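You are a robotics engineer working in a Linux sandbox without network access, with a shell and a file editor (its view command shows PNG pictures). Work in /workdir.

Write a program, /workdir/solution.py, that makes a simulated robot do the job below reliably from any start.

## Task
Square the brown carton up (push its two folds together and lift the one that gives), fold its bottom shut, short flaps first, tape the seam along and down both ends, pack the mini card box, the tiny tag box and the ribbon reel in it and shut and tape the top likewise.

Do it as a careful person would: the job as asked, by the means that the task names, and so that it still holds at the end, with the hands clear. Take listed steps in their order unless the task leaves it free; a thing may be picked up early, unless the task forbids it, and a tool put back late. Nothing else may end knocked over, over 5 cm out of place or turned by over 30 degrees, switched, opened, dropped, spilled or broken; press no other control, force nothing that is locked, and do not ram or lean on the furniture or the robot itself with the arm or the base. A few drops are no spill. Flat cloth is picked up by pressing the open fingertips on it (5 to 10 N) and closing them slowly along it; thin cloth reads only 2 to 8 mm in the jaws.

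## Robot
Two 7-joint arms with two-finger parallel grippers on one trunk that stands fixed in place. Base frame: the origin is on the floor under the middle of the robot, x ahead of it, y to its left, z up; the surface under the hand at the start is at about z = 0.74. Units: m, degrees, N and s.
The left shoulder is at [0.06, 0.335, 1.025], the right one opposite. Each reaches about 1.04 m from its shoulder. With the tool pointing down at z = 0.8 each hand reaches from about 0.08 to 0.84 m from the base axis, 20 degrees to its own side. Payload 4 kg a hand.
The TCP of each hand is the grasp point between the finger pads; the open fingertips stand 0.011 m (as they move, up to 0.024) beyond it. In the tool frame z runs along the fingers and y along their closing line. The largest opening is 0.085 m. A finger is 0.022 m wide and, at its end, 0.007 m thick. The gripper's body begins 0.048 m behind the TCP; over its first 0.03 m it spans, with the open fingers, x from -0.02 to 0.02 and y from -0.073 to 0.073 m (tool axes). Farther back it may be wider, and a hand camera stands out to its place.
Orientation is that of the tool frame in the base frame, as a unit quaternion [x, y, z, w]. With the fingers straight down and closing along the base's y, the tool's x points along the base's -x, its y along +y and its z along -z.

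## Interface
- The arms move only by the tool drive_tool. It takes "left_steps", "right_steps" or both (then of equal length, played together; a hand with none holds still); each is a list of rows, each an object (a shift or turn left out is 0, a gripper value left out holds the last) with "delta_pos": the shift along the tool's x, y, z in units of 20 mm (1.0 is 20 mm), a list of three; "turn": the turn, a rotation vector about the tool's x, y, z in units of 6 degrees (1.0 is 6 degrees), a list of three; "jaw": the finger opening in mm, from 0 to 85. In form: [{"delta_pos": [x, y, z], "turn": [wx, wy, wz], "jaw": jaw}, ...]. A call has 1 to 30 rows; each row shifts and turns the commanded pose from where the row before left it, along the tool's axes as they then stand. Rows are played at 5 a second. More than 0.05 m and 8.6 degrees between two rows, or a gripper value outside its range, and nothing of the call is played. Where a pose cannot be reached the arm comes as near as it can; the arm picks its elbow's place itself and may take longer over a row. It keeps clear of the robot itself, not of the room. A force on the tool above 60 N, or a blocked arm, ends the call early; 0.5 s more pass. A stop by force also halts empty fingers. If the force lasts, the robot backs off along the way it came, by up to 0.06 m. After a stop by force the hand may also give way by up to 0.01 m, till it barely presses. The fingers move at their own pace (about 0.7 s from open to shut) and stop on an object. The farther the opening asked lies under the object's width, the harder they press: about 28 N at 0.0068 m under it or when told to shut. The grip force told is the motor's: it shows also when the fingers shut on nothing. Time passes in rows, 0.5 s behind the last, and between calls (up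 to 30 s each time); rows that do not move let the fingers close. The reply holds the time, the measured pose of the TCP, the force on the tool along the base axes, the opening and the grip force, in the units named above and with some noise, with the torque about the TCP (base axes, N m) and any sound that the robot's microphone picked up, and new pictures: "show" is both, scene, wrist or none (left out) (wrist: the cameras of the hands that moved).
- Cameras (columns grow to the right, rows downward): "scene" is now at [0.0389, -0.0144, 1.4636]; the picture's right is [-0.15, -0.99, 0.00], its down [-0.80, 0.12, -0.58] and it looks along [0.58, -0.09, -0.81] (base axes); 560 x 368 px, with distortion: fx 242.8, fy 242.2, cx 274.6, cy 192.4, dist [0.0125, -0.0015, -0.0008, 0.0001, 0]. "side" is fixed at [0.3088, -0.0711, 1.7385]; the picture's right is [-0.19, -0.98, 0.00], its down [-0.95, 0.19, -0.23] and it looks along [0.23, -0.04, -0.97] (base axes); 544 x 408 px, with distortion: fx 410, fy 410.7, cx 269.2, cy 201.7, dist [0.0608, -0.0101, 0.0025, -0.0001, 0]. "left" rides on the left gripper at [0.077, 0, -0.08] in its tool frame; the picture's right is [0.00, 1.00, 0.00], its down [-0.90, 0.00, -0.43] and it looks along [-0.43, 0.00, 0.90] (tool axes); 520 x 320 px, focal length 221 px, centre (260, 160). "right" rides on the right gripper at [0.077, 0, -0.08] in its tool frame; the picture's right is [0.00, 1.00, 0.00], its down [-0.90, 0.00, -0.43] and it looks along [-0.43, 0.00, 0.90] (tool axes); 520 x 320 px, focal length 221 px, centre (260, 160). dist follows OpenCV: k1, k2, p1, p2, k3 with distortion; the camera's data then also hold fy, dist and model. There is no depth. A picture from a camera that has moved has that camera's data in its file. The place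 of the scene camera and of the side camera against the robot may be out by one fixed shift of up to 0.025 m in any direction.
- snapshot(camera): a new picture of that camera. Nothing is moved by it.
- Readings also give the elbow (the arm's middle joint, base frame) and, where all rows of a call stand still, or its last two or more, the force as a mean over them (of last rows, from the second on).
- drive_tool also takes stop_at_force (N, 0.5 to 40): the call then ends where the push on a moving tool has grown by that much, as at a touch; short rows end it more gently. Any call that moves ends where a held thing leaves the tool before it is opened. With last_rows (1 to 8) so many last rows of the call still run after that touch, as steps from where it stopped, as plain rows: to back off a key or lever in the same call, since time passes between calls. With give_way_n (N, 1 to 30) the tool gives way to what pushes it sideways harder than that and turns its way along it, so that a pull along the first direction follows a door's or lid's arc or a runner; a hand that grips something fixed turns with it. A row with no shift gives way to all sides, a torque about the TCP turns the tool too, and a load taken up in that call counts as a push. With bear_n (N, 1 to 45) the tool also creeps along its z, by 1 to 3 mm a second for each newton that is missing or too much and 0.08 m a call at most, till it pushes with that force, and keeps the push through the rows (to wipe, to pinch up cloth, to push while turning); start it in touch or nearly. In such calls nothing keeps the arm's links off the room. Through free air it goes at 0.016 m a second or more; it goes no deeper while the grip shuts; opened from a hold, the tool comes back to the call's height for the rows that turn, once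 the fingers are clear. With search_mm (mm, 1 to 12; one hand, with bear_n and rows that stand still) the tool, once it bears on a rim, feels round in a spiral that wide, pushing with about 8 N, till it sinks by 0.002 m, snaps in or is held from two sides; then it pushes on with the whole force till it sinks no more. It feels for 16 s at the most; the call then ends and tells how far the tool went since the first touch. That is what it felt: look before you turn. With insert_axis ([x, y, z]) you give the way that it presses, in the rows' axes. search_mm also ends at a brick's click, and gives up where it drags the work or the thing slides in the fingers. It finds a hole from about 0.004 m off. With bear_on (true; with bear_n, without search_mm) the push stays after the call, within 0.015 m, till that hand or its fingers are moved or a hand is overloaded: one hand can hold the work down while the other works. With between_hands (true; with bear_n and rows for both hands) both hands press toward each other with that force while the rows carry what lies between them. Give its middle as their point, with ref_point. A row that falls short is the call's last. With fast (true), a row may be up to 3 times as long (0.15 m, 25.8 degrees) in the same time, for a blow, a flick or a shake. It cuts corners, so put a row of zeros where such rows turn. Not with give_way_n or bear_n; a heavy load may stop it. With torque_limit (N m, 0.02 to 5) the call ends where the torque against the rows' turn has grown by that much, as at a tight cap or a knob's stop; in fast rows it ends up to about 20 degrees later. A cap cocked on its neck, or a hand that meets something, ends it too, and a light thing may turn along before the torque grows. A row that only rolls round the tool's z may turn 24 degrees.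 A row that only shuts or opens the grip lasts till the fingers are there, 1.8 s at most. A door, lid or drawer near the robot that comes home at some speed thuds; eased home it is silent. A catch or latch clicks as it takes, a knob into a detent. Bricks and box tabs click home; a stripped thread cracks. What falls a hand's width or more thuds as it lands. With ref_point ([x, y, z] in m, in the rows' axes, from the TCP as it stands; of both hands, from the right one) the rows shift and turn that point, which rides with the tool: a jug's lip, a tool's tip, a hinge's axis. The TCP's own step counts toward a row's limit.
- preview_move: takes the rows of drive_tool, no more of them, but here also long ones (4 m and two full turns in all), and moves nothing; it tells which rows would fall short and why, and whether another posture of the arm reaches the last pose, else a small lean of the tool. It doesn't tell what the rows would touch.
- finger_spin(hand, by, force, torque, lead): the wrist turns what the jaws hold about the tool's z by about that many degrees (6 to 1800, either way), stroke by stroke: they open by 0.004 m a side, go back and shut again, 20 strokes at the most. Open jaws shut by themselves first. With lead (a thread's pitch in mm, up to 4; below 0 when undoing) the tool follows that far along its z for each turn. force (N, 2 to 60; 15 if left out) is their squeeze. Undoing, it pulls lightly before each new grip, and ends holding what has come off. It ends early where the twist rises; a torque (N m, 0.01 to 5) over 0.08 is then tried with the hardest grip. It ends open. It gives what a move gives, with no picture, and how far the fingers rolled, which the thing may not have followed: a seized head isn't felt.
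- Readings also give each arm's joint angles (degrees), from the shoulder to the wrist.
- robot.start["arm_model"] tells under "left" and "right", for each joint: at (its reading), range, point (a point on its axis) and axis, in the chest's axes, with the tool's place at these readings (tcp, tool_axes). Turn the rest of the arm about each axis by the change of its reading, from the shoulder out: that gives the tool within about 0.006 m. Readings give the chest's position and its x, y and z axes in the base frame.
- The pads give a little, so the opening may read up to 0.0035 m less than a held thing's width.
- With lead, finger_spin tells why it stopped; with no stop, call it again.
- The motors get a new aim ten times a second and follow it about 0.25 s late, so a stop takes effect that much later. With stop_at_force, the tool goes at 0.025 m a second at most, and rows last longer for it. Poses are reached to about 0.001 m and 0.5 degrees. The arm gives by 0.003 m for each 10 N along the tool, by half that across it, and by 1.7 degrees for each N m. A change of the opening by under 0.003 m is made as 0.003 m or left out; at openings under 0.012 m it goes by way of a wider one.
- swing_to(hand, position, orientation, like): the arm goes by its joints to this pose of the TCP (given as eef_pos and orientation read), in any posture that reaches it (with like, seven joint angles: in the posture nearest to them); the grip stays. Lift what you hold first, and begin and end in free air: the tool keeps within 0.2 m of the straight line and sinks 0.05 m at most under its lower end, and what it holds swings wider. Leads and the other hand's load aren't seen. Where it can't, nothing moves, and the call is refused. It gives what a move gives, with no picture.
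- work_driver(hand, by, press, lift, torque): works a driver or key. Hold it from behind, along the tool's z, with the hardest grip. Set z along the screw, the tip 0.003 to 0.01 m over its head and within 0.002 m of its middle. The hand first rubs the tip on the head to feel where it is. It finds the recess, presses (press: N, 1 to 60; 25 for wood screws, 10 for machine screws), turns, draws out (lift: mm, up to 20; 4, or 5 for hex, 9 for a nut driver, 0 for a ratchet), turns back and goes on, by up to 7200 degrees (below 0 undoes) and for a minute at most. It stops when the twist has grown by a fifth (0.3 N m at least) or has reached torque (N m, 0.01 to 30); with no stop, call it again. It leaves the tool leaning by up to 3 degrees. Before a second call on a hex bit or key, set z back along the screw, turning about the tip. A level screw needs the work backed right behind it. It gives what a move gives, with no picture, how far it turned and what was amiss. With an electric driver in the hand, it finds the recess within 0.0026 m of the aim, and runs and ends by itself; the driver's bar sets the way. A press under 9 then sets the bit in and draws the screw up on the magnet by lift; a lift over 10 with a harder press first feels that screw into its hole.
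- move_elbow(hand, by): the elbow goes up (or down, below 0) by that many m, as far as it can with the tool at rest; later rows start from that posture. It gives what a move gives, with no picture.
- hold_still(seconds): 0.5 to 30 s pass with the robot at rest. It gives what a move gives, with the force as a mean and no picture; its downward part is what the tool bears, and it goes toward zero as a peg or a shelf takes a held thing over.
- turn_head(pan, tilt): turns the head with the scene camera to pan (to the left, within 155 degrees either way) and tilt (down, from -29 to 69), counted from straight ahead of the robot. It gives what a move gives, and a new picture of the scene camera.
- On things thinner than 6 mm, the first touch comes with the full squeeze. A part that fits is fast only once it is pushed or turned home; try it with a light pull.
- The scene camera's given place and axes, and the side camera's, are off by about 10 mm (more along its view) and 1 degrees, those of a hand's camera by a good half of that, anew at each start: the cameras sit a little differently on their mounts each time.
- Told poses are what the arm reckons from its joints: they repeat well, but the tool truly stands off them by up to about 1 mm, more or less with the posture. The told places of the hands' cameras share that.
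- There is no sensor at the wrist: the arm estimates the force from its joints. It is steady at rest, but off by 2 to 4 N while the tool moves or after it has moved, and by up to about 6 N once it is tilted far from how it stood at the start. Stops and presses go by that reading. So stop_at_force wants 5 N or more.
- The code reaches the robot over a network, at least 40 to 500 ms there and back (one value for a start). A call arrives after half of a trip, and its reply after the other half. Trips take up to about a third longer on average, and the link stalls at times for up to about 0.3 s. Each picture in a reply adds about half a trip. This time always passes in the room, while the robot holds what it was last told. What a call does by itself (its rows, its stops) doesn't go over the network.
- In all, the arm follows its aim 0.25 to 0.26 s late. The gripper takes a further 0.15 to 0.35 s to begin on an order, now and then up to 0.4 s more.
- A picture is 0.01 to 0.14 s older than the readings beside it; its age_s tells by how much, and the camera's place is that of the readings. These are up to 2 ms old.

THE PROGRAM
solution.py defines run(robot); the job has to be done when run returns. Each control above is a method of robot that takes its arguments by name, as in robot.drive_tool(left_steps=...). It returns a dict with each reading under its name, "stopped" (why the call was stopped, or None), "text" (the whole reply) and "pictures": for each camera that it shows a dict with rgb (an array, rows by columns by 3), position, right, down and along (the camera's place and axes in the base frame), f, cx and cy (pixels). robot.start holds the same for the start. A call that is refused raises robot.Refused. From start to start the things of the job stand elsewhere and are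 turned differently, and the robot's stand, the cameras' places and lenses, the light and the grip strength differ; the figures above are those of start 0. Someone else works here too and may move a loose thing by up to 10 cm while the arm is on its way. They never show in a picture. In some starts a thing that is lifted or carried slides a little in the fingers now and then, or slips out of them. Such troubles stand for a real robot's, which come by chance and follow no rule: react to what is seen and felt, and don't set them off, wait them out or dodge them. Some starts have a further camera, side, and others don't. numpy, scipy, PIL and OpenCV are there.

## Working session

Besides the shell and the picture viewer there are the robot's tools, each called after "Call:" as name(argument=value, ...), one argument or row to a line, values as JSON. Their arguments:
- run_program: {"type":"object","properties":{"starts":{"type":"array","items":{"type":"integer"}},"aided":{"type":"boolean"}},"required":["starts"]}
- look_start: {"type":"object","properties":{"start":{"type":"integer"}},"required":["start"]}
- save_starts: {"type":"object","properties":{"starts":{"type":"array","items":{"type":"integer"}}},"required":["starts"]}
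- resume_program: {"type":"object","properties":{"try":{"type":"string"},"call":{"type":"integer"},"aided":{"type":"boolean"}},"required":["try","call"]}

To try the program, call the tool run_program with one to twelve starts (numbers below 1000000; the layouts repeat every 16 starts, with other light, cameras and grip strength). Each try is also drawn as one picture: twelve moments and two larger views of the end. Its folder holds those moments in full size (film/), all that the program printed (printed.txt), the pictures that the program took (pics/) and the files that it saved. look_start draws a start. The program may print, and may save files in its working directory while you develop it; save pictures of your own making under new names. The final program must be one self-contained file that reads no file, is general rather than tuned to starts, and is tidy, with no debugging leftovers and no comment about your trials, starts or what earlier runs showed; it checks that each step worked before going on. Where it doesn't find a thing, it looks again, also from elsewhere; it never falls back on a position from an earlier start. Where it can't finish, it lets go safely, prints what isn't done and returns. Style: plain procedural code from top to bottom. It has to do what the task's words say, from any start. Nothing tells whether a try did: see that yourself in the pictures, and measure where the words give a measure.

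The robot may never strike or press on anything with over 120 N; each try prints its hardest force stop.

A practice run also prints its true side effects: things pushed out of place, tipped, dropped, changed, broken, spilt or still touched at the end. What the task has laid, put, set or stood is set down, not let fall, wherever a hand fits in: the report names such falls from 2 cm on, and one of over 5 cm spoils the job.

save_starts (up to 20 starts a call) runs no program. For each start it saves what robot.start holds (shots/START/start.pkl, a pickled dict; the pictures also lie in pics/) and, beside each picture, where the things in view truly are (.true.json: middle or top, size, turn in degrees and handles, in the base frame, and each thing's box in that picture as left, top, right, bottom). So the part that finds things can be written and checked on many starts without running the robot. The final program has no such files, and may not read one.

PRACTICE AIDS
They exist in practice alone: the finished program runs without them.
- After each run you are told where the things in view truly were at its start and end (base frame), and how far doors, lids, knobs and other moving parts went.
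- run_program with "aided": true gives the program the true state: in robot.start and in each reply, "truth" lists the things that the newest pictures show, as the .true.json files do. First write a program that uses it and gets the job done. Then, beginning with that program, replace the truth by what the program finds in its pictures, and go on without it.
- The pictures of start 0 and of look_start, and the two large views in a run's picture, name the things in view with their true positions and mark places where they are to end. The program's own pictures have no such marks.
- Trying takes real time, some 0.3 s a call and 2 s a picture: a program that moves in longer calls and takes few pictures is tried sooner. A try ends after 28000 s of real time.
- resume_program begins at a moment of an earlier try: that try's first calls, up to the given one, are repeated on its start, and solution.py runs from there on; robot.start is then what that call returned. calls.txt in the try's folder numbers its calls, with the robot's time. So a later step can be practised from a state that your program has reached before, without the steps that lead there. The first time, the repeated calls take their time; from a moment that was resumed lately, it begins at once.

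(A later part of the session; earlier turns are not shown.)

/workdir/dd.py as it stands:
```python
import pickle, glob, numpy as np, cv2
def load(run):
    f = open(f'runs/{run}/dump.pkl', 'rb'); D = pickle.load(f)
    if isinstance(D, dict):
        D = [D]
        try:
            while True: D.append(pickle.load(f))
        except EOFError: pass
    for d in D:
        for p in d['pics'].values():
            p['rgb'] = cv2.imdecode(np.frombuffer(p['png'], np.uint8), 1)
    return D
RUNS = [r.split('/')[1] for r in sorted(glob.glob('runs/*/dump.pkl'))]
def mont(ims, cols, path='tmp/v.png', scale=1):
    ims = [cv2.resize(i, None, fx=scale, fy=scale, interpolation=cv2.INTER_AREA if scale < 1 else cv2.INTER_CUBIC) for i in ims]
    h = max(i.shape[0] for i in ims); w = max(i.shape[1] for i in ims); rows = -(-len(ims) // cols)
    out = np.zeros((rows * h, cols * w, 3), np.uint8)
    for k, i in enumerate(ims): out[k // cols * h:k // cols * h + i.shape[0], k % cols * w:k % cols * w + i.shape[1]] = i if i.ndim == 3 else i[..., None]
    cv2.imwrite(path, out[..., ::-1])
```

View /workdir/tmp/w.png

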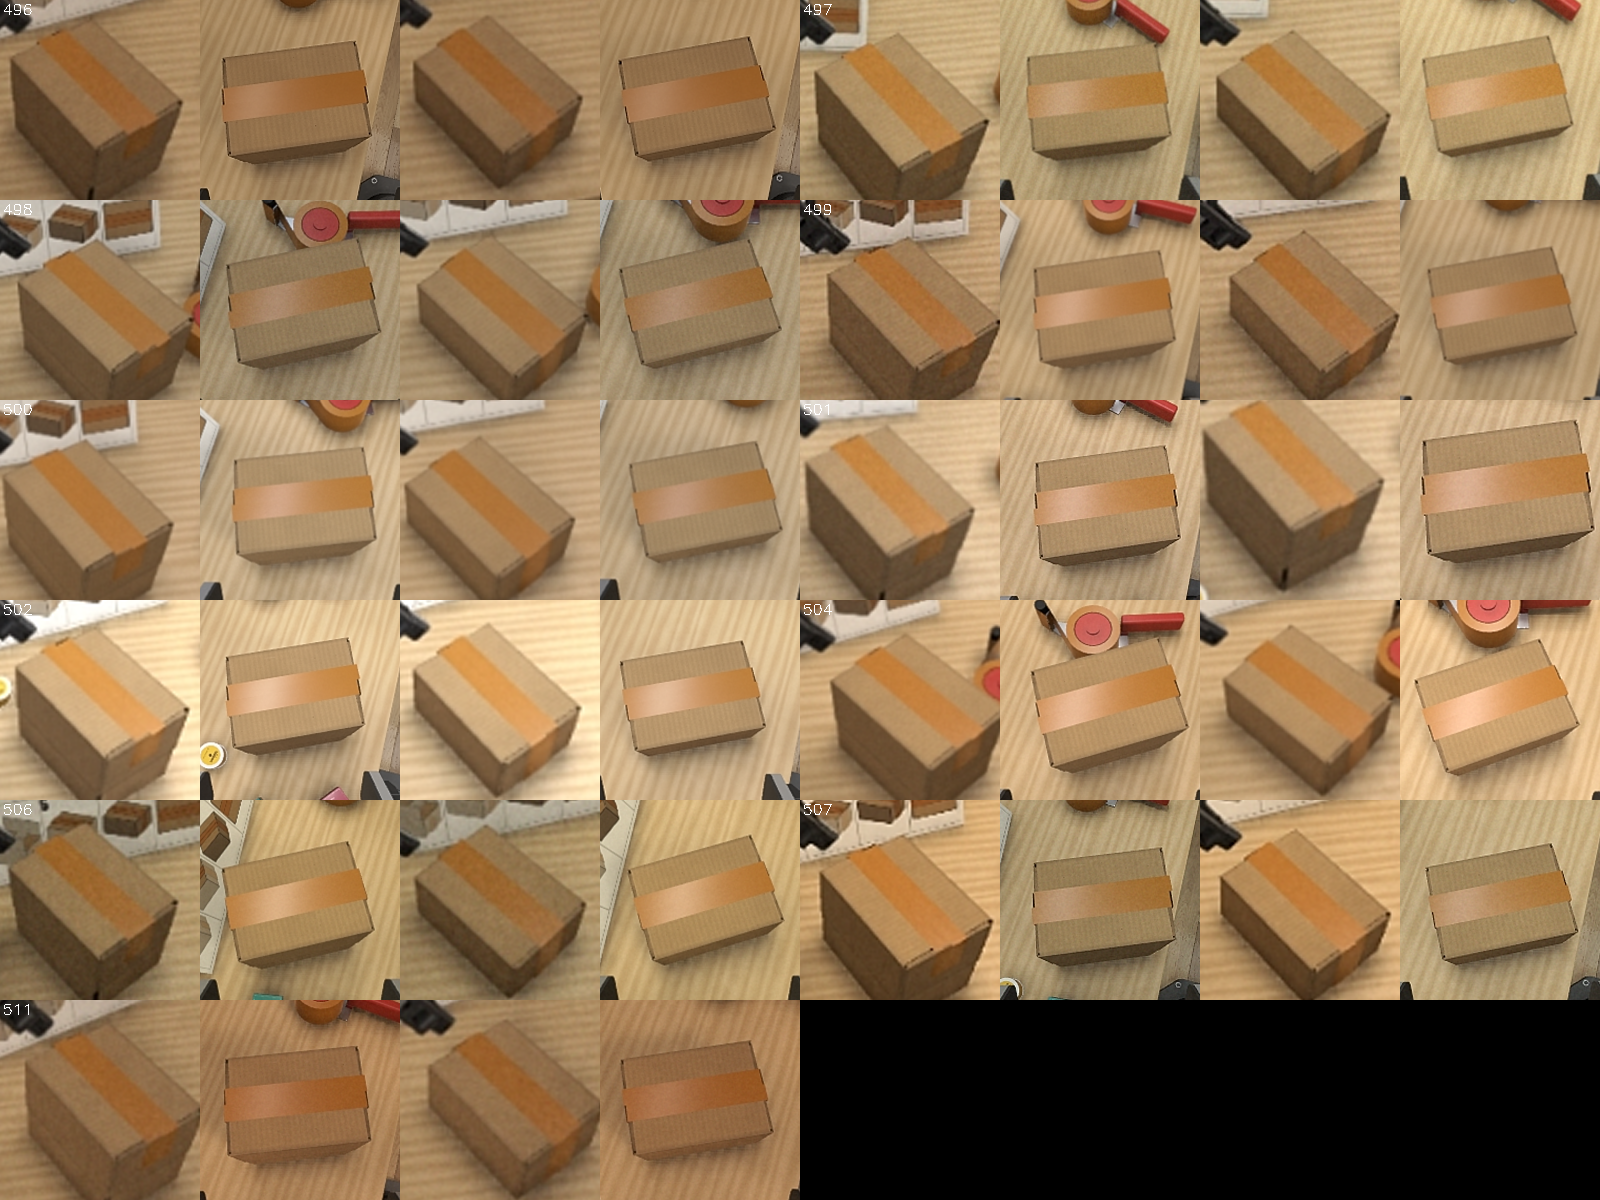

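Call:
run_program(
  starts=[503,519,522,517,518,523,513,514,521,524,525,526],
)

```text
start 503: the program ran to its end; ended at 1539 s after 459 calls; force stops 0; side effects: none; picture: runs/064_start503/film.png
truly, at the start (base frame, m): brown carton middle [0.41, -0.111, 0.742], turned -85.0 degrees; mini card box middle [0.454, 0.067, 0.756], turned 16.0 degrees; brown carton inside top [0.371, -0.114, 0.811], turned -85.0 degrees; tiny tag box middle [0.328, 0.102, 0.754], turned 166.0 degrees; ribbon reel middle [0.526, 0.162, 0.753], turned -142.0 degrees; brown carton back top flap middle [0.503, -0.237, 0.75], turned to 0.0 degrees (shut 90.0, open 0.0); brown carton back wall middle [0.423, -0.245, 0.75], turned to 178.0 degrees (shut 90.0, open 0.0); brown carton front top flap middle [0.49, -0.103, 0.742], turned to 0.0 degrees (shut 90.0, open 0.0); brown carton left top flap middle [0.484, -0.076, 0.748], turned to 0.0 degrees (shut 90.0, open 0.0); brown carton left wall middle [0.408, -0.083, 0.748], turned to 2.0 degrees (shut 90.0, open 0.0); brown carton back bottom flap middle [0.344, -0.252, 0.75], turned to 0.0 degrees (shut 90.0, open 0.0); carton leaflet middle [0.699, -0.041, 0.873], turned -94.0 degrees; brown carton front bottom flap middle [0.331, -0.118, 0.742], turned to 0.0 degrees (shut 90.0, open 0.0); brown carton left bottom flap middle [0.332, -0.09, 0.748], turned to 0.0 degrees (shut 90.0, open 0.0); red tape gun middle [0.411, -0.478, 0.769], turned -19.0 degrees
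truly, at the end (base frame, m): brown carton middle [0.411, -0.071, 0.787], turned 36.0 degrees; mini card box middle [0.513, -0.095, 0.763], turned 126.0 degrees; brown carton inside top [0.452, -0.127, 0.748], turned 36.0 degrees; tiny tag box middle [0.407, -0.17, 0.761], turned -48.0 degrees; ribbon reel middle [0.459, -0.134, 0.757], turned -153.0 degrees; red tape gun middle [0.419, -0.477, 0.769], turned -17.0 degrees; yellow t-shirt middle [0.614, -0.717, 0.777], its own corners (two of the hem, then the upper outer ends) [[0.628, -0.765, 0.745], [0.568, -0.748, 0.746], [0.527, -0.719, 0.745], [0.627, -0.682, 0.746]], the middle of its top edge [0.568, -0.735, 0.791], 18% lying open; t-shirt basket middle [0.602, -0.72, 0.772], turned 0.0 degrees
truly, parts that move: brown carton back top flap turns from 90 (shut) to 0 (open) degrees: 0 at the start, -50.6 to 90.3 on the way, 90.2 at the end; brown carton back wall turns from 90 (shut) to 0 (open) degrees: 178 at the start, 45 to 178 on the way, 91.6 at the end; brown carton front top flap turns from 90 (shut) to 0 (open) degrees: 0 at the start, -44.4 to 90.4 on the way, 90.4 at the end; brown carton left top flap turns from 90 (shut) to 0 (open) degrees: 0 at the start, 0 to 140.9 on the way, 90 at the end; brown carton left wall turns from 90 (shut) to 0 (open) degrees: 2 at the start, 2 to 135 on the way, 88.4 at the end; brown carton back bottom flap turns from 90 (shut) to 0 (open) degrees: 0 at the start, -0.5 to 90.4 on the way, 90 at the end; brown carton front bottom flap turns from 90 (shut) to 0 (open) degrees: 0 at the start, -1.5 to 90.4 on the way, 90 at the end; brown carton left bottom flap turns from 90 (shut) to 0 (open) degrees: 0 at the start, 0 to 151.5 on the way, 89.7 at the end

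start 519: the program ran to its end; ended at 1545 s after 469 calls; force stops 0; side effects: none; picture: runs/064_start519/film.png
truly, at the start (base frame, m): brown carton middle [0.41, -0.111, 0.742], turned -85.0 degrees; mini card box middle [0.454, 0.067, 0.756], turned 16.0 degrees; brown carton inside top [0.371, -0.114, 0.811], turned -85.0 degrees; tiny tag box middle [0.328, 0.102, 0.754], turned 166.0 degrees; ribbon reel middle [0.526, 0.162, 0.753], turned -142.0 degrees; brown carton back top flap middle [0.503, -0.237, 0.75], turned to 0.0 degrees (shut 90.0, open 0.0); brown carton back wall middle [0.423, -0.245, 0.75], turned to 178.0 degrees (shut 90.0, open 0.0); brown carton back bottom flap middle [0.344, -0.252, 0.75], turned to 0.0 degrees (shut 90.0, open 0.0); brown carton front top flap middle [0.49, -0.103, 0.742], turned to 0.0 degrees (shut 90.0, open 0.0); brown carton left top flap middle [0.484, -0.076, 0.748], turned to 0.0 degrees (shut 90.0, open 0.0); brown carton left wall middle [0.408, -0.083, 0.748], turned to 2.0 degrees (shut 90.0, open 0.0); brown carton front bottom flap middle [0.331, -0.118, 0.742], turned to 0.0 degrees (shut 90.0, open 0.0); brown carton left bottom flap middle [0.332, -0.09, 0.748], turned to 0.0 degrees (shut 90.0, open 0.0); carton leaflet middle [0.699, -0.041, 0.873], turned -94.0 degrees; red tape gun middle [0.411, -0.478, 0.769], turned -19.0 degrees
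truly, at the end (base frame, m): brown carton middle [0.416, -0.07, 0.787], turned 36.0 degrees; mini card box middle [0.514, -0.093, 0.763], turned 126.0 degrees; brown carton inside top [0.456, -0.126, 0.748], turned 36.0 degrees; tiny tag box middle [0.408, -0.169, 0.761], turned -54.0 degrees; ribbon reel middle [0.463, -0.134, 0.757], turned -152.0 degrees; red tape gun middle [0.417, -0.48, 0.769], turned -17.0 degrees; yellow t-shirt middle [0.614, -0.717, 0.777], its own corners (two of the hem, then the upper outer ends) [[0.628, -0.765, 0.745], [0.568, -0.748, 0.746], [0.527, -0.719, 0.745], [0.627, -0.682, 0.746]], the middle of its top edge [0.568, -0.735, 0.791], 18% lying open; t-shirt basket middle [0.602, -0.72, 0.772], turned 0.0 degrees
truly, parts that move: brown carton back top flap turns from 90 (shut) to 0 (open) degrees: 0 at the start, -51.5 to 90.4 on the way, 90.2 at the end; brown carton back wall turns from 90 (shut) to 0 (open) degrees: 178 at the start, 45 to 178 on the way, 91.3 at the end; brown carton back bottom flap turns from 90 (shut) to 0 (open) degrees: 0 at the start, -0.5 to 90.4 on the way, 90 at the end; brown carton front top flap turns from 90 (shut) to 0 (open) degrees: 0 at the start, -44.4 to 90.4 on the way, 90.4 at the end; brown carton left top flap turns from 90 (shut) to 0 (open) degrees: 0 at the start, 0 to 140.8 on the way, 90 at the end; brown carton left wall turns from 90 (shut) to 0 (open) degrees: 2 at the start, 2 to 135 on the way, 88.7 at the end; brown carton front bottom flap turns from 90 (shut) to 0 (open) degrees: 0 at the start, -1.5 to 90.4 on the way, 90 at the end; brown carton left bottom flap turns from 90 (shut) to 0 (open) degrees: 0 at the start, 0 to 142.5 on the way, 89.7 at the end
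pack: the mini card box has slipped out of the fingers

start 522: the program ran to its end; ended at 1655 s after 567 calls; force stops 0; side effects: none; picture: runs/064_start522/film.png
truly, at the start (base frame, m): brown carton middle [0.35, -0.141, 0.742], turned -105.0 degrees; mini card box middle [0.457, 0.054, 0.756], turned 99.0 degrees; brown carton inside top [0.311, -0.131, 0.811], turned -105.0 degrees; tiny tag box middle [0.327, 0.035, 0.754], turned 113.0 degrees; ribbon reel middle [0.627, 0.104, 0.753], turned 5.0 degrees; brown carton back top flap middle [0.393, -0.291, 0.75], turned to 0.0 degrees (shut 90.0, open 0.0); carton leaflet middle [0.702, -0.199, 0.873], turned -85.0 degrees; brown carton front top flap middle [0.427, -0.161, 0.742], turned to 0.0 degrees (shut 90.0, open 0.0); brown carton left top flap middle [0.43, -0.133, 0.748], turned to 0.0 degrees (shut 90.0, open 0.0); brown carton back wall middle [0.316, -0.271, 0.75], turned to 178.0 degrees (shut 90.0, open 0.0); brown carton left wall middle [0.357, -0.114, 0.748], turned to 2.0 degrees (shut 90.0, open 0.0); red tape gun middle [0.402, -0.506, 0.769], turned 13.0 degrees; brown carton back bottom flap middle [0.238, -0.251, 0.75], turned to 0.0 degrees (shut 90.0, open 0.0); brown carton left bottom flap middle [0.283, -0.095, 0.748], turned to 0.0 degrees (shut 90.0, open 0.0); brown carton front bottom flap middle [0.272, -0.12, 0.742], turned to 0.0 degrees (shut 90.0, open 0.0)
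truly, at the end (base frame, m): brown carton middle [0.39, -0.078, 0.787], turned 34.0 degrees; mini card box middle [0.489, -0.106, 0.763], turned 123.0 degrees; brown carton inside top [0.429, -0.135, 0.748], turned 34.0 degrees; tiny tag box middle [0.38, -0.178, 0.761], turned 126.0 degrees; ribbon reel middle [0.434, -0.143, 0.757], turned -11.0 degrees; red tape gun middle [0.41, -0.504, 0.769], turned 15.0 degrees; yellow t-shirt middle [0.614, -0.767, 0.777], its own corners (two of the hem, then the upper outer ends) [[0.628, -0.815, 0.745], [0.568, -0.798, 0.746], [0.527, -0.769, 0.745], [0.627, -0.732, 0.746]], the middle of its top edge [0.568, -0.785, 0.791], 18% lying open; t-shirt basket middle [0.602, -0.77, 0.772], turned 0.0 degrees
truly, parts that move: brown carton back top flap turns from 90 (shut) to 0 (open) degrees: 0 at the start, -50.2 to 90.4 on the way, 90.2 at the end; brown carton front top flap turns from 90 (shut) to 0 (open) degrees: 0 at the start, -44.9 to 90.4 on the way, 90.4 at the end; brown carton left top flap turns from 90 (shut) to 0 (open) degrees: 0 at the start, 0 to 140.8 on the way, 90 at the end; brown carton back wall turns from 90 (shut) to 0 (open) degrees: 178 at the start, 45 to 178 on the way, 91.1 at the end; brown carton left wall turns from 90 (shut) to 0 (open) degrees: 2 at the start, 2 to 135 on the way, 88.9 at the end; brown carton back bottom flap turns from 90 (shut) to 0 (open) degrees: 0 at the start, -0.4 to 90.4 on the way, 90 at the end; brown carton left bottom flap turns from 90 (shut) to 0 (open) degrees: 0 at the start, 0 to 139.2 on the way, 89.7 at the end; brown carton front bottom flap turns from 90 (shut) to 0 (open) degrees: 0 at the start, -1.5 to 90.4 on the way, 90 at the end
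tape_seam: the tape gun has slipped out of the fingers
return_gun: the tape gun has slipped out of the fingers

start 517: the program ran to its end; ended at 1479 s after 472 calls; force stops 0; side effects: none; picture: runs/064_start517/film.png
truly, at the start (base frame, m): brown carton middle [0.559, -0.2, 0.742], turned -96.0 degrees; mini card box middle [0.574, 0.035, 0.756], turned 119.0 degrees; brown carton inside top [0.519, -0.195, 0.811], turned -96.0 degrees; tiny tag box middle [0.694, 0.056, 0.754], turned -52.0 degrees; ribbon reel middle [0.376, -0.049, 0.753], turned -87.0 degrees; brown carton back bottom flap middle [0.465, -0.325, 0.75], turned to 0.0 degrees (shut 90.0, open 0.0); brown carton back wall middle [0.545, -0.334, 0.75], turned to 178.0 degrees (shut 90.0, open 0.0); brown carton front bottom flap middle [0.479, -0.191, 0.742], turned to 0.0 degrees (shut 90.0, open 0.0); brown carton left bottom flap middle [0.486, -0.164, 0.748], turned to 0.0 degrees (shut 90.0, open 0.0); brown carton left wall middle [0.562, -0.172, 0.748], turned to 2.0 degrees (shut 90.0, open 0.0); brown carton back top flap middle [0.624, -0.342, 0.75], turned to 0.0 degrees (shut 90.0, open 0.0); brown carton front top flap middle [0.638, -0.208, 0.742], turned to 0.0 degrees (shut 90.0, open 0.0); red tape gun middle [0.552, -0.499, 0.769], turned -16.0 degrees; brown carton left top flap middle [0.637, -0.18, 0.748], turned to 0.0 degrees (shut 90.0, open 0.0)
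truly, at the end (base frame, m): brown carton middle [0.459, -0.149, 0.787], turned 24.0 degrees; mini card box middle [0.552, -0.191, 0.763], turned 116.0 degrees; brown carton inside top [0.487, -0.212, 0.748], turned 24.0 degrees; tiny tag box middle [0.431, -0.247, 0.761], turned -64.0 degrees; ribbon reel middle [0.491, -0.217, 0.756], turned -111.0 degrees; red tape gun middle [0.557, -0.5, 0.769], turned -15.0 degrees
truly, parts that move: brown carton back bottom flap turns from 90 (shut) to 0 (open) degrees: 0 at the start, -1.4 to 90.4 on the way, 90 at the end; brown carton back wall turns from 90 (shut) to 0 (open) degrees: 178 at the start, 45 to 178 on the way, 91.6 at the end; brown carton front bottom flap turns from 90 (shut) to 0 (open) degrees: 0 at the start, -1.5 to 90.4 on the way, 90 at the end; brown carton left bottom flap turns from 90 (shut) to 0 (open) degrees: 0 at the start, 0 to 146.7 on the way, 89.7 at the end; brown carton left wall turns from 90 (shut) to 0 (open) degrees: 2 at the start, 2 to 135 on the way, 88.4 at the end; brown carton back top flap turns from 90 (shut) to 0 (open) degrees: 0 at the start, -50.8 to 90.3 on the way, 90.2 at the end; brown carton front top flap turns from 90 (shut) to 0 (open) degrees: 0 at the start, -44.9 to 90.4 on the way, 90.4 at the end; brown carton left top flap turns from 90 (shut) to 0 (open) degrees: 0 at the start, 0 to 140.9 on the way, 90 at the end

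start 518: the program ran to its end; ended at 1523 s after 482 calls; force stops 0; side effects: none; picture: runs/064_start518/film.png
truly, at the start (base frame, m): mini card box middle [0.501, 0.018, 0.756], turned 145.0 degrees; brown carton inside top [0.485, -0.21, 0.811], turned -106.0 degrees; tiny tag box middle [0.38, -0.046, 0.754], turned 50.0 degrees; ribbon reel middle [0.638, -0.084, 0.753], turned 81.0 degrees; brown carton back bottom flap middle [0.409, -0.329, 0.75], turned to 0.0 degrees (shut 90.0, open 0.0); brown carton back wall middle [0.486, -0.35, 0.75], turned to 178.0 degrees (shut 90.0, open 0.0); brown carton back top flap middle [0.563, -0.372, 0.75], turned to 0.0 degrees (shut 90.0, open 0.0); brown carton front bottom flap middle [0.446, -0.199, 0.742], turned to 0.0 degrees (shut 90.0, open 0.0); brown carton left bottom flap middle [0.457, -0.173, 0.748], turned to 0.0 degrees (shut 90.0, open 0.0); brown carton left wall middle [0.531, -0.194, 0.748], turned to 2.0 degrees (shut 90.0, open 0.0); brown carton front top flap middle [0.6, -0.243, 0.742], turned to 0.0 degrees (shut 90.0, open 0.0); brown carton left top flap middle [0.604, -0.215, 0.748], turned to 0.0 degrees (shut 90.0, open 0.0); red tape gun middle [0.612, -0.534, 0.769], turned -2.0 degrees
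truly, at the end (base frame, m): brown carton middle [0.477, -0.145, 0.787], turned 20.0 degrees; mini card box middle [0.562, -0.193, 0.763], turned 107.0 degrees; brown carton inside top [0.501, -0.21, 0.748], turned 20.0 degrees; tiny tag box middle [0.446, -0.237, 0.761], turned 114.0 degrees; ribbon reel middle [0.504, -0.218, 0.756], turned 102.0 degrees; red tape gun middle [0.616, -0.534, 0.769], turned -3.0 degrees
truly, parts that move: brown carton back bottom flap turns from 90 (shut) to 0 (open) degrees: 0 at the start, -1.1 to 90.4 on the way, 90 at the end; brown carton back wall turns from 90 (shut) to 0 (open) degrees: 178 at the start, 45 to 178 on the way, 90.9 at the end; brown carton back top flap turns from 90 (shut) to 0 (open) degrees: 0 at the start, -51.2 to 90.3 on the way, 90.2 at the end; brown carton front bottom flap turns from 90 (shut) to 0 (open) degrees: 0 at the start, -1.5 to 90.4 on the way, 90 at the end; brown carton left bottom flap turns from 90 (shut) to 0 (open) degrees: 0 at the start, 0 to 141.2 on the way, 89.7 at the end; brown carton left wall turns from 90 (shut) to 0 (open) degrees: 2 at the start, 2 to 135 on the way, 89.1 at the end; brown carton front top flap turns from 90 (shut) to 0 (open) degrees: 0 at the start, -44.8 to 90.4 on the way, 90.4 at the end; brown carton left top flap turns from 90 (shut) to 0 (open) degrees: 0 at the start, 0 to 140.8 on the way, 90 at the end
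pack: stopped in row 15 (left hand): the arm was blocked (hand on something outside); the commanded pose is now the measured one

start 523: the program ran to its end; ended at 1438 s after 468 calls; force stops 0; side effects: none; picture: runs/064_start523/film.png
truly, at the start (base frame, m): brown carton middle [0.502, -0.164, 0.742], turned -100.0 degrees; mini card box middle [0.521, 0.003, 0.756], turned -85.0 degrees; brown carton inside top [0.463, -0.157, 0.811], turned -100.0 degrees; tiny tag box middle [0.622, 0.082, 0.754], turned -178.0 degrees; ribbon reel middle [0.635, -0.028, 0.753], turned 131.0 degrees; brown carton back wall middle [0.478, -0.296, 0.75], turned to 178.0 degrees (shut 90.0, open 0.0); brown carton back bottom flap middle [0.4, -0.282, 0.75], turned to 0.0 degrees (shut 90.0, open 0.0); brown carton back top flap middle [0.557, -0.311, 0.75], turned to 0.0 degrees (shut 90.0, open 0.0); brown carton left bottom flap middle [0.432, -0.123, 0.748], turned to 0.0 degrees (shut 90.0, open 0.0); brown carton left wall middle [0.507, -0.136, 0.748], turned to 2.0 degrees (shut 90.0, open 0.0); brown carton front bottom flap middle [0.424, -0.149, 0.742], turned to 0.0 degrees (shut 90.0, open 0.0); brown carton front top flap middle [0.581, -0.178, 0.742], turned to 0.0 degrees (shut 90.0, open 0.0); brown carton left top flap middle [0.582, -0.15, 0.748], turned to 0.0 degrees (shut 90.0, open 0.0); red tape gun middle [0.571, -0.515, 0.769], turned -5.0 degrees; carton leaflet middle [0.83, -0.191, 0.873], turned -83.0 degrees
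truly, at the end (base frame, m): brown carton middle [0.458, -0.137, 0.787], turned 25.0 degrees; mini card box middle [0.552, -0.177, 0.763], turned -63.0 degrees; brown carton inside top [0.488, -0.2, 0.748], turned 25.0 degrees; tiny tag box middle [0.432, -0.234, 0.761], turned -63.0 degrees; ribbon reel middle [0.493, -0.207, 0.756], turned 109.0 degrees; red tape gun middle [0.573, -0.516, 0.769], turned -5.0 degrees
truly, parts that move: brown carton back wall turns from 90 (shut) to 0 (open) degrees: 178 at the start, 45 to 178 on the way, 91.6 at the end; brown carton back bottom flap turns from 90 (shut) to 0 (open) degrees: 0 at the start, -1.5 to 90.4 on the way, 90 at the end; brown carton back top flap turns from 90 (shut) to 0 (open) degrees: 0 at the start, -50.6 to 90.3 on the way, 90.1 at the end; brown carton left bottom flap turns from 90 (shut) to 0 (open) degrees: 0 at the start, 0 to 147.2 on the way, 89.7 at the end; brown carton left wall turns from 90 (shut) to 0 (open) degrees: 2 at the start, 2 to 135 on the way, 88.4 at the end; brown carton front bottom flap turns from 90 (shut) to 0 (open) degrees: 0 at the start, -1.5 to 90.4 on the way, 90 at the end; brown carton front top flap turns from 90 (shut) to 0 (open) degrees: 0 at the start, -44.3 to 90.4 on the way, 90.4 at the end; brown carton left top flap turns from 90 (shut) to 0 (open) degrees: 0 at the start, 0 to 140.8 on the way, 90 at the end

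start 513: the program ran to its end; ended at 1380 s after 458 calls; force stops 0; side effects: none; picture: runs/064_start513/film.png
truly, at the start (base frame, m): brown carton middle [0.572, -0.017, 0.742], turned -87.0 degrees; mini card box middle [0.491, 0.164, 0.756], turned 138.0 degrees; brown carton inside top [0.532, -0.019, 0.811], turned -87.0 degrees; tiny tag box middle [0.384, 0.0, 0.754], turned 97.0 degrees; ribbon reel middle [0.677, 0.122, 0.753], turned 163.0 degrees; brown carton back bottom flap middle [0.499, -0.156, 0.75], turned to 0.0 degrees (shut 90.0, open 0.0); brown carton back wall middle [0.579, -0.151, 0.75], turned to 178.0 degrees (shut 90.0, open 0.0); brown carton back top flap middle [0.659, -0.147, 0.75], turned to 0.0 degrees (shut 90.0, open 0.0); brown carton front bottom flap middle [0.492, -0.021, 0.742], turned to 0.0 degrees (shut 90.0, open 0.0); brown carton left bottom flap middle [0.494, 0.007, 0.748], turned to 0.0 degrees (shut 90.0, open 0.0); brown carton left wall middle [0.57, 0.011, 0.748], turned to 2.0 degrees (shut 90.0, open 0.0); brown carton front top flap middle [0.652, -0.012, 0.742], turned to 0.0 degrees (shut 90.0, open 0.0); brown carton left top flap middle [0.647, 0.015, 0.748], turned to 0.0 degrees (shut 90.0, open 0.0); red tape gun middle [0.539, -0.456, 0.769], turned -25.0 degrees; carton leaflet middle [0.872, -0.04, 0.873], turned -103.0 degrees
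truly, at the end (base frame, m): brown carton middle [0.468, -0.145, 0.787], turned 26.0 degrees; mini card box middle [0.56, -0.183, 0.763], turned 117.0 degrees; brown carton inside top [0.498, -0.207, 0.748], turned 26.0 degrees; tiny tag box middle [0.444, -0.242, 0.761], turned 119.0 degrees; ribbon reel middle [0.502, -0.215, 0.756], turned 141.0 degrees; red tape gun middle [0.541, -0.461, 0.769], turned -24.0 degrees
truly, parts that move: brown carton back bottom flap turns from 90 (shut) to 0 (open) degrees: 0 at the start, -1.4 to 90.4 on the way, 90 at the end; brown carton back wall turns from 90 (shut) to 0 (open) degrees: 178 at the start, 45 to 178 on the way, 91.7 at the end; brown carton back top flap turns from 90 (shut) to 0 (open) degrees: 0 at the start, -49.9 to 90.4 on the way, 90.2 at the end; brown carton front bottom flap turns from 90 (shut) to 0 (open) degrees: 0 at the start, -1.5 to 90.4 on the way, 90 at the end; brown carton left bottom flap turns from 90 (shut) to 0 (open) degrees: 0 at the start, 0 to 149.7 on the way, 89.7 at the end; brown carton left wall turns from 90 (shut) to 0 (open) degrees: 2 at the start, 2 to 135 on the way, 88.3 at the end; brown carton front top flap turns from 90 (shut) to 0 (open) degrees: 0 at the start, -45.3 to 90.4 on the way, 90.4 at the end; brown carton left top flap turns from 90 (shut) to 0 (open) degrees: 0 at the start, 0 to 141 on the way, 90 at the end

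start 514: the program ran to its end; ended at 1470 s after 457 calls; force stops 0; side effects: none; picture: runs/064_start514/film.png
truly, at the start (base frame, m): brown carton middle [0.425, -0.06, 0.742], turned -102.0 degrees; mini card box middle [0.477, 0.156, 0.756], turned -95.0 degrees; brown carton inside top [0.387, -0.053, 0.811], turned -102.0 degrees; tiny tag box middle [0.382, 0.115, 0.754], turned 128.0 degrees; ribbon reel middle [0.593, 0.057, 0.753], turned -128.0 degrees; brown carton back top flap middle [0.477, -0.209, 0.75], turned to 0.0 degrees (shut 90.0, open 0.0); brown carton back wall middle [0.398, -0.193, 0.75], turned to 178.0 degrees (shut 90.0, open 0.0); brown carton front top flap middle [0.504, -0.077, 0.742], turned to 0.0 degrees (shut 90.0, open 0.0); brown carton left top flap middle [0.506, -0.049, 0.748], turned to 0.0 degrees (shut 90.0, open 0.0); brown carton left wall middle [0.431, -0.033, 0.748], turned to 2.0 degrees (shut 90.0, open 0.0); red tape gun middle [0.462, -0.389, 0.769], turned 16.0 degrees; brown carton back bottom flap middle [0.32, -0.177, 0.75], turned to 0.0 degrees (shut 90.0, open 0.0); carton leaflet middle [0.793, -0.139, 0.873], turned -88.0 degrees; brown carton front bottom flap middle [0.347, -0.044, 0.742], turned to 0.0 degrees (shut 90.0, open 0.0); brown carton left bottom flap middle [0.356, -0.018, 0.748], turned to 0.0 degrees (shut 90.0, open 0.0)
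truly, at the end (base frame, m): brown carton middle [0.454, -0.115, 0.787], turned 29.0 degrees; mini card box middle [0.55, -0.15, 0.763], turned -61.0 degrees; brown carton inside top [0.488, -0.176, 0.748], turned 29.0 degrees; tiny tag box middle [0.435, -0.215, 0.761], turned 120.0 degrees; ribbon reel middle [0.493, -0.184, 0.757], turned -141.0 degrees; red tape gun middle [0.469, -0.386, 0.769], turned 16.0 degrees
truly, parts that move: brown carton back top flap turns from 90 (shut) to 0 (open) degrees: 0 at the start, -49.4 to 90.3 on the way, 90.2 at the end; brown carton back wall turns from 90 (shut) to 0 (open) degrees: 178 at the start, 45 to 178 on the way, 90.7 at the end; brown carton front top flap turns from 90 (shut) to 0 (open) degrees: 0 at the start, -46.1 to 90.4 on the way, 90.4 at the end; brown carton left top flap turns from 90 (shut) to 0 (open) degrees: 0 at the start, 0 to 140.8 on the way, 90 at the end; brown carton left wall turns from 90 (shut) to 0 (open) degrees: 2 at the start, 2 to 135 on the way, 89.3 at the end; brown carton back bottom flap turns from 90 (shut) to 0 (open) degrees: 0 at the start, -0.3 to 90.4 on the way, 90 at the end; brown carton front bottom flap turns from 90 (shut) to 0 (open) degrees: 0 at the start, -1.5 to 90.4 on the way, 90 at the end; brown carton left bottom flap turns from 90 (shut) to 0 (open) degrees: 0 at the start, 0 to 139.2 on the way, 89.7 at the end

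start 521: the program ran to its end; ended at 1456 s after 476 calls; force stops 0; side effects: none; picture: runs/064_start521/film.png
truly, at the start (base frame, m): brown carton middle [0.585, -0.118, 0.742], turned -74.0 degrees; mini card box middle [0.732, 0.092, 0.756], turned 111.0 degrees; brown carton inside top [0.547, -0.129, 0.811], turned -74.0 degrees; tiny tag box middle [0.433, 0.109, 0.754], turned 42.0 degrees; ribbon reel middle [0.613, 0.058, 0.753], turned 65.0 degrees; brown carton back bottom flap middle [0.545, -0.27, 0.75], turned to 0.0 degrees (shut 90.0, open 0.0); brown carton back wall middle [0.622, -0.248, 0.75], turned to 178.0 degrees (shut 90.0, open 0.0); red tape gun middle [0.559, -0.508, 0.769], turned 15.0 degrees; brown carton back top flap middle [0.699, -0.226, 0.75], turned to 0.0 degrees (shut 90.0, open 0.0); brown carton front bottom flap middle [0.508, -0.141, 0.742], turned to 0.0 degrees (shut 90.0, open 0.0); brown carton left bottom flap middle [0.504, -0.113, 0.748], turned to 0.0 degrees (shut 90.0, open 0.0); brown carton left wall middle [0.577, -0.092, 0.748], turned to 2.0 degrees (shut 90.0, open 0.0); brown carton left top flap middle [0.65, -0.071, 0.748], turned to 0.0 degrees (shut 90.0, open 0.0); brown carton front top flap middle [0.662, -0.096, 0.742], turned to 0.0 degrees (shut 90.0, open 0.0); carton leaflet middle [0.88, -0.256, 0.873], turned -92.0 degrees
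truly, at the end (base frame, m): brown carton middle [0.459, -0.145, 0.787], turned 27.0 degrees; mini card box middle [0.552, -0.182, 0.763], turned 118.0 degrees; brown carton inside top [0.491, -0.206, 0.748], turned 27.0 degrees; tiny tag box middle [0.438, -0.242, 0.761], turned 122.0 degrees; ribbon reel middle [0.496, -0.213, 0.757], turned 54.0 degrees; red tape gun middle [0.561, -0.508, 0.769], turned 14.0 degrees
truly, parts that move: brown carton back bottom flap turns from 90 (shut) to 0 (open) degrees: 0 at the start, -1.5 to 90.4 on the way, 90 at the end; brown carton back wall turns from 90 (shut) to 0 (open) degrees: 178 at the start, 45 to 178 on the way, 91.6 at the end; brown carton back top flap turns from 90 (shut) to 0 (open) degrees: 0 at the start, -51.1 to 90.4 on the way, 90.2 at the end; brown carton front bottom flap turns from 90 (shut) to 0 (open) degrees: 0 at the start, -1.5 to 90.4 on the way, 90 at the end; brown carton left bottom flap turns from 90 (shut) to 0 (open) degrees: 0 at the start, 0 to 147.9 on the way, 89.7 at the end; brown carton left wall turns from 90 (shut) to 0 (open) degrees: 2 at the start, 2 to 135 on the way, 88.4 at the end; brown carton left top flap turns from 90 (shut) to 0 (open) degrees: 0 at the start, 0 to 140.8 on the way, 90 at the end; brown carton front top flap turns from 90 (shut) to 0 (open) degrees: 0 at the start, -45 to 90.4 on the way, 90.4 at the end
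tape_seam: the tape gun has slipped out of the fingers

start 524: the program ran to its end; ended at 1460 s after 478 calls; force stops 0; side effects: none; picture: runs/064_start524/film.png
truly, at the start (base frame, m): brown carton middle [0.467, -0.086, 0.742], turned -20.0 degrees; mini card box middle [0.54, 0.098, 0.756], turned 113.0 degrees; brown carton inside top [0.453, -0.123, 0.811], turned -20.0 degrees; tiny tag box middle [0.347, 0.106, 0.754], turned 89.0 degrees; ribbon reel middle [0.652, 0.126, 0.753], turned 51.0 degrees; brown carton left top flap middle [0.467, -0.005, 0.748], turned to 0.0 degrees (shut 90.0, open 0.0); brown carton back bottom flap middle [0.565, -0.208, 0.75], turned to 0.0 degrees (shut 90.0, open 0.0); brown carton front top flap middle [0.494, -0.011, 0.742], turned to 0.0 degrees (shut 90.0, open 0.0); brown carton front bottom flap middle [0.439, -0.161, 0.742], turned to 0.0 degrees (shut 90.0, open 0.0); brown carton left bottom flap middle [0.414, -0.148, 0.748], turned to 0.0 degrees (shut 90.0, open 0.0); brown carton back wall middle [0.593, -0.133, 0.75], turned to 178.0 degrees (shut 90.0, open 0.0); brown carton left wall middle [0.441, -0.077, 0.748], turned to 2.0 degrees (shut 90.0, open 0.0); red tape gun middle [0.557, -0.462, 0.769], turned -17.0 degrees; brown carton back top flap middle [0.621, -0.058, 0.75], turned to 0.0 degrees (shut 90.0, open 0.0)
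truly, at the end (base frame, m): brown carton middle [0.46, -0.144, 0.787], turned 27.0 degrees; mini card box middle [0.552, -0.182, 0.763], turned 116.0 degrees; brown carton inside top [0.491, -0.206, 0.748], turned 27.0 degrees; tiny tag box middle [0.436, -0.241, 0.761], turned 119.0 degrees; ribbon reel middle [0.496, -0.214, 0.757], turned 36.0 degrees; red tape gun middle [0.562, -0.462, 0.769], turned -17.0 degrees
truly, parts that move: brown carton left top flap turns from 90 (shut) to 0 (open) degrees: 0 at the start, 0 to 141 on the way, 90 at the end; brown carton back bottom flap turns from 90 (shut) to 0 (open) degrees: 0 at the start, -0.8 to 90.5 on the way, 90 at the end; brown carton front top flap turns from 90 (shut) to 0 (open) degrees: 0 at the start, -44.7 to 90.4 on the way, 90.4 at the end; brown carton front bottom flap turns from 90 (shut) to 0 (open) degrees: 0 at the start, -1.5 to 90.4 on the way, 90 at the end; brown carton left bottom flap turns from 90 (shut) to 0 (open) degrees: 0 at the start, 0 to 141.8 on the way, 89.7 at the end; brown carton back wall turns from 90 (shut) to 0 (open) degrees: 178 at the start, 45 to 178 on the way, 91.5 at the end; brown carton left wall turns from 90 (shut) to 0 (open) degrees: 2 at the start, 2 to 135 on the way, 88.5 at the end; brown carton back top flap turns from 90 (shut) to 0 (open) degrees: 0 at the start, -50.1 to 90.4 on the way, 90.2 at the end

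start 525: the program ran to its end; ended at 1512 s after 443 calls; force stops 0; side effects: none; picture: runs/064_start525/film.png
truly, at the start (base frame, m): brown carton middle [0.512, -0.137, 0.742], turned -98.0 degrees; mini card box middle [0.558, 0.03, 0.756], turned 176.0 degrees; brown carton inside top [0.473, -0.131, 0.811], turned -98.0 degrees; tiny tag box middle [0.43, 0.05, 0.754], turned -133.0 degrees; ribbon reel middle [0.703, 0.001, 0.753], turned 137.0 degrees; brown carton back top flap middle [0.572, -0.281, 0.75], turned to 0.0 degrees (shut 90.0, open 0.0); brown carton back wall middle [0.493, -0.27, 0.75], turned to 178.0 degrees (shut 90.0, open 0.0); brown carton back bottom flap middle [0.414, -0.259, 0.75], turned to 0.0 degrees (shut 90.0, open 0.0); red tape gun middle [0.534, -0.513, 0.769], turned 1.0 degrees; brown carton front top flap middle [0.591, -0.148, 0.742], turned to 0.0 degrees (shut 90.0, open 0.0); brown carton left top flap middle [0.591, -0.12, 0.748], turned to 0.0 degrees (shut 90.0, open 0.0); brown carton left wall middle [0.516, -0.109, 0.748], turned to 2.0 degrees (shut 90.0, open 0.0); brown carton front bottom flap middle [0.433, -0.125, 0.742], turned to 0.0 degrees (shut 90.0, open 0.0); brown carton left bottom flap middle [0.44, -0.098, 0.748], turned to 0.0 degrees (shut 90.0, open 0.0)
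truly, at the end (base frame, m): brown carton middle [0.458, -0.139, 0.787], turned 26.0 degrees; mini card box middle [0.552, -0.179, 0.763], turned -64.0 degrees; brown carton inside top [0.488, -0.202, 0.748], turned 26.0 degrees; tiny tag box middle [0.433, -0.238, 0.761], turned -65.0 degrees; ribbon reel middle [0.492, -0.21, 0.757], turned 119.0 degrees; red tape gun middle [0.539, -0.514, 0.769], turned 1.0 degrees
truly, parts that move: brown carton back top flap turns from 90 (shut) to 0 (open) degrees: 0 at the start, -50.5 to 90.3 on the way, 90.1 at the end; brown carton back wall turns from 90 (shut) to 0 (open) degrees: 178 at the start, 45 to 178 on the way, 91.5 at the end; brown carton back bottom flap turns from 90 (shut) to 0 (open) degrees: 0 at the start, -0.7 to 90.4 on the way, 90 at the end; brown carton front top flap turns from 90 (shut) to 0 (open) degrees: 0 at the start, -44.6 to 90.4 on the way, 90.4 at the end; brown carton left top flap turns from 90 (shut) to 0 (open) degrees: 0 at the start, 0 to 140.8 on the way, 90 at the end; brown carton left wall turns from 90 (shut) to 0 (open) degrees: 2 at the start, 2 to 135 on the way, 88.5 at the end; brown carton front bottom flap turns from 90 (shut) to 0 (open) degrees: 0 at the start, -1.5 to 90.4 on the way, 90 at the end; brown carton left bottom flap turns from 90 (shut) to 0 (open) degrees: 0 at the start, 0 to 140.7 on the way, 89.7 at the end

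start 526: the program ran to its end; ended at 1403 s after 469 calls; force stops 0; side effects: none; picture: runs/064_start526/film.png
truly, at the start (base frame, m): brown carton middle [0.431, -0.162, 0.742], turned -21.0 degrees; mini card box middle [0.616, 0.067, 0.756], turned 98.0 degrees; brown carton inside top [0.417, -0.198, 0.811], turned -21.0 degrees; tiny tag box middle [0.343, 0.061, 0.754], turned -54.0 degrees; ribbon reel middle [0.451, 0.032, 0.753], turned 25.0 degrees; brown carton back bottom flap middle [0.527, -0.285, 0.75], turned to 0.0 degrees (shut 90.0, open 0.0); red tape gun middle [0.509, -0.547, 0.769], turned 8.0 degrees; brown carton back wall middle [0.557, -0.211, 0.75], turned to 178.0 degrees (shut 90.0, open 0.0); brown carton front bottom flap middle [0.402, -0.236, 0.742], turned to 0.0 degrees (shut 90.0, open 0.0); brown carton left bottom flap middle [0.377, -0.222, 0.748], turned to 0.0 degrees (shut 90.0, open 0.0); carton leaflet middle [0.791, -0.284, 0.873], turned -87.0 degrees; brown carton left wall middle [0.405, -0.152, 0.748], turned to 2.0 degrees (shut 90.0, open 0.0); brown carton left top flap middle [0.433, -0.081, 0.748], turned to 0.0 degrees (shut 90.0, open 0.0); brown carton back top flap middle [0.586, -0.136, 0.75], turned to 0.0 degrees (shut 90.0, open 0.0); brown carton front top flap middle [0.46, -0.087, 0.742], turned to 0.0 degrees (shut 90.0, open 0.0)
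truly, at the end (base frame, m): brown carton middle [0.471, -0.144, 0.787], turned 25.0 degrees; mini card box middle [0.564, -0.185, 0.763], turned 115.0 degrees; brown carton inside top [0.5, -0.206, 0.748], turned 25.0 degrees; tiny tag box middle [0.444, -0.24, 0.761], turned -63.0 degrees; ribbon reel middle [0.504, -0.214, 0.756], turned 6.0 degrees; red tape gun middle [0.516, -0.543, 0.769], turned 8.0 degrees
truly, parts that move: brown carton back bottom flap turns from 90 (shut) to 0 (open) degrees: 0 at the start, -0.4 to 90.4 on the way, 90 at the end; brown carton back wall turns from 90 (shut) to 0 (open) degrees: 178 at the start, 45 to 178 on the way, 91.3 at the end; brown carton front bottom flap turns from 90 (shut) to 0 (open) degrees: 0 at the start, -1.5 to 90.4 on the way, 90 at the end; brown carton left bottom flap turns from 90 (shut) to 0 (open) degrees: 0 at the start, 0 to 141 on the way, 89.7 at the end; brown carton left wall turns from 90 (shut) to 0 (open) degrees: 2 at the start, 2 to 135 on the way, 88.7 at the end; brown carton left top flap turns from 90 (shut) to 0 (open) degrees: 0 at the start, 0 to 140.9 on the way, 90 at the end; brown carton back top flap turns from 90 (shut) to 0 (open) degrees: 0 at the start, -51 to 90.4 on the way, 90.2 at the end; brown carton front top flap turns from 90 (shut) to 0 (open) degrees: 0 at the start, -45.1 to 90.4 on the way, 90.4 at the end
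```

```bash
cd /workdir && cmp solution.py old/ctx17b/solution.py && echo same; cat tp2.py; python3 tp2.py 064; ls runs | grep ^064
```

```text
same
import sys,glob,json,re,os
import numpy as np,cv2
from dd import mont
def crop(f,c,size,N=200):
    p=json.load(open(f[:-3]+'json')); im=cv2.imread(f)[...,::-1]
    R=np.array([p['right'],p['down'],p['along']]); l=R@(c-np.array(p['position'])); u,v=l[0]/l[2]*p['f']+p['cx'],l[1]/l[2]*p['f']+p['cy']
    s=size*p['f']/l[2]; M=np.array([[N/s,0,N/2-u*N/s],[0,N/s,N/2-v*N/s]])
    return cv2.warpAffine(im,M,(N,N),flags=cv2.INTER_CUBIC)
PLACE={2:(.485,-.175),7:(.455,-.12),8:(.47,-.135),10:(.445,-.15)}
ims=[]
for r in sorted(glob.glob('runs/%s_*'%sys.argv[1])):
    F=sorted(glob.glob(r+'/pics/*.png')); cams=[os.path.basename(f)[4:-4] for f in F]; s=int(r.split('start')[1]); c=PLACE.get(s%16,(.495,-.205))
    # after a taping: right, right, right, then scene + left
    K=[i for i in range(3,len(F)-1) if cams[i-3:i+2]==['right']*3+['scene','left'] and cams[i-5:i-3]==['scene','left'] and cams[i-7:i-5]==['scene','left']]
    if not K: continue
    for k,z in ((K[0],.88),(K[-1],.815)):
        ims+=[crop(F[k],np.array([*c,z]),.28),crop(F[k+1],np.array([*c,z]),.30)]
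    cv2.putText(ims[-4],str(s),(2,14),0,.5,(255,255,255),1); print(s,[os.path.basename(F[k]) for k in K],os.path.basename(F[-1]))
mont(ims,8,'tmp/w.png')
503 ['243_scene.png', '491_scene.png'] 492_left.png
513 ['234_scene.png', '484_scene.png'] 485_left.png
514 ['251_scene.png', '489_scene.png'] 490_left.png
517 ['255_scene.png', '501_scene.png'] 502_left.png
518 ['263_scene.png', '513_scene.png'] 514_left.png
519 ['236_scene.png', '499_scene.png'] 500_left.png
521 ['252_scene.png', '507_scene.png'] 508_left.png
522 ['602_scene.png'] 603_left.png
523 ['264_scene.png', '500_scene.png'] 501_left.png
524 ['273_scene.png', '512_scene.png'] 513_left.png
525 ['237_scene.png', '476_scene.png'] 477_left.png
526 ['263_scene.png', '502_scene.png'] 503_left.png
064_start503
064_start513
064_start514
064_start517
064_start518
064_start519
064_start521
064_start522
064_start523
064_start524
064_start525
064_start526
```

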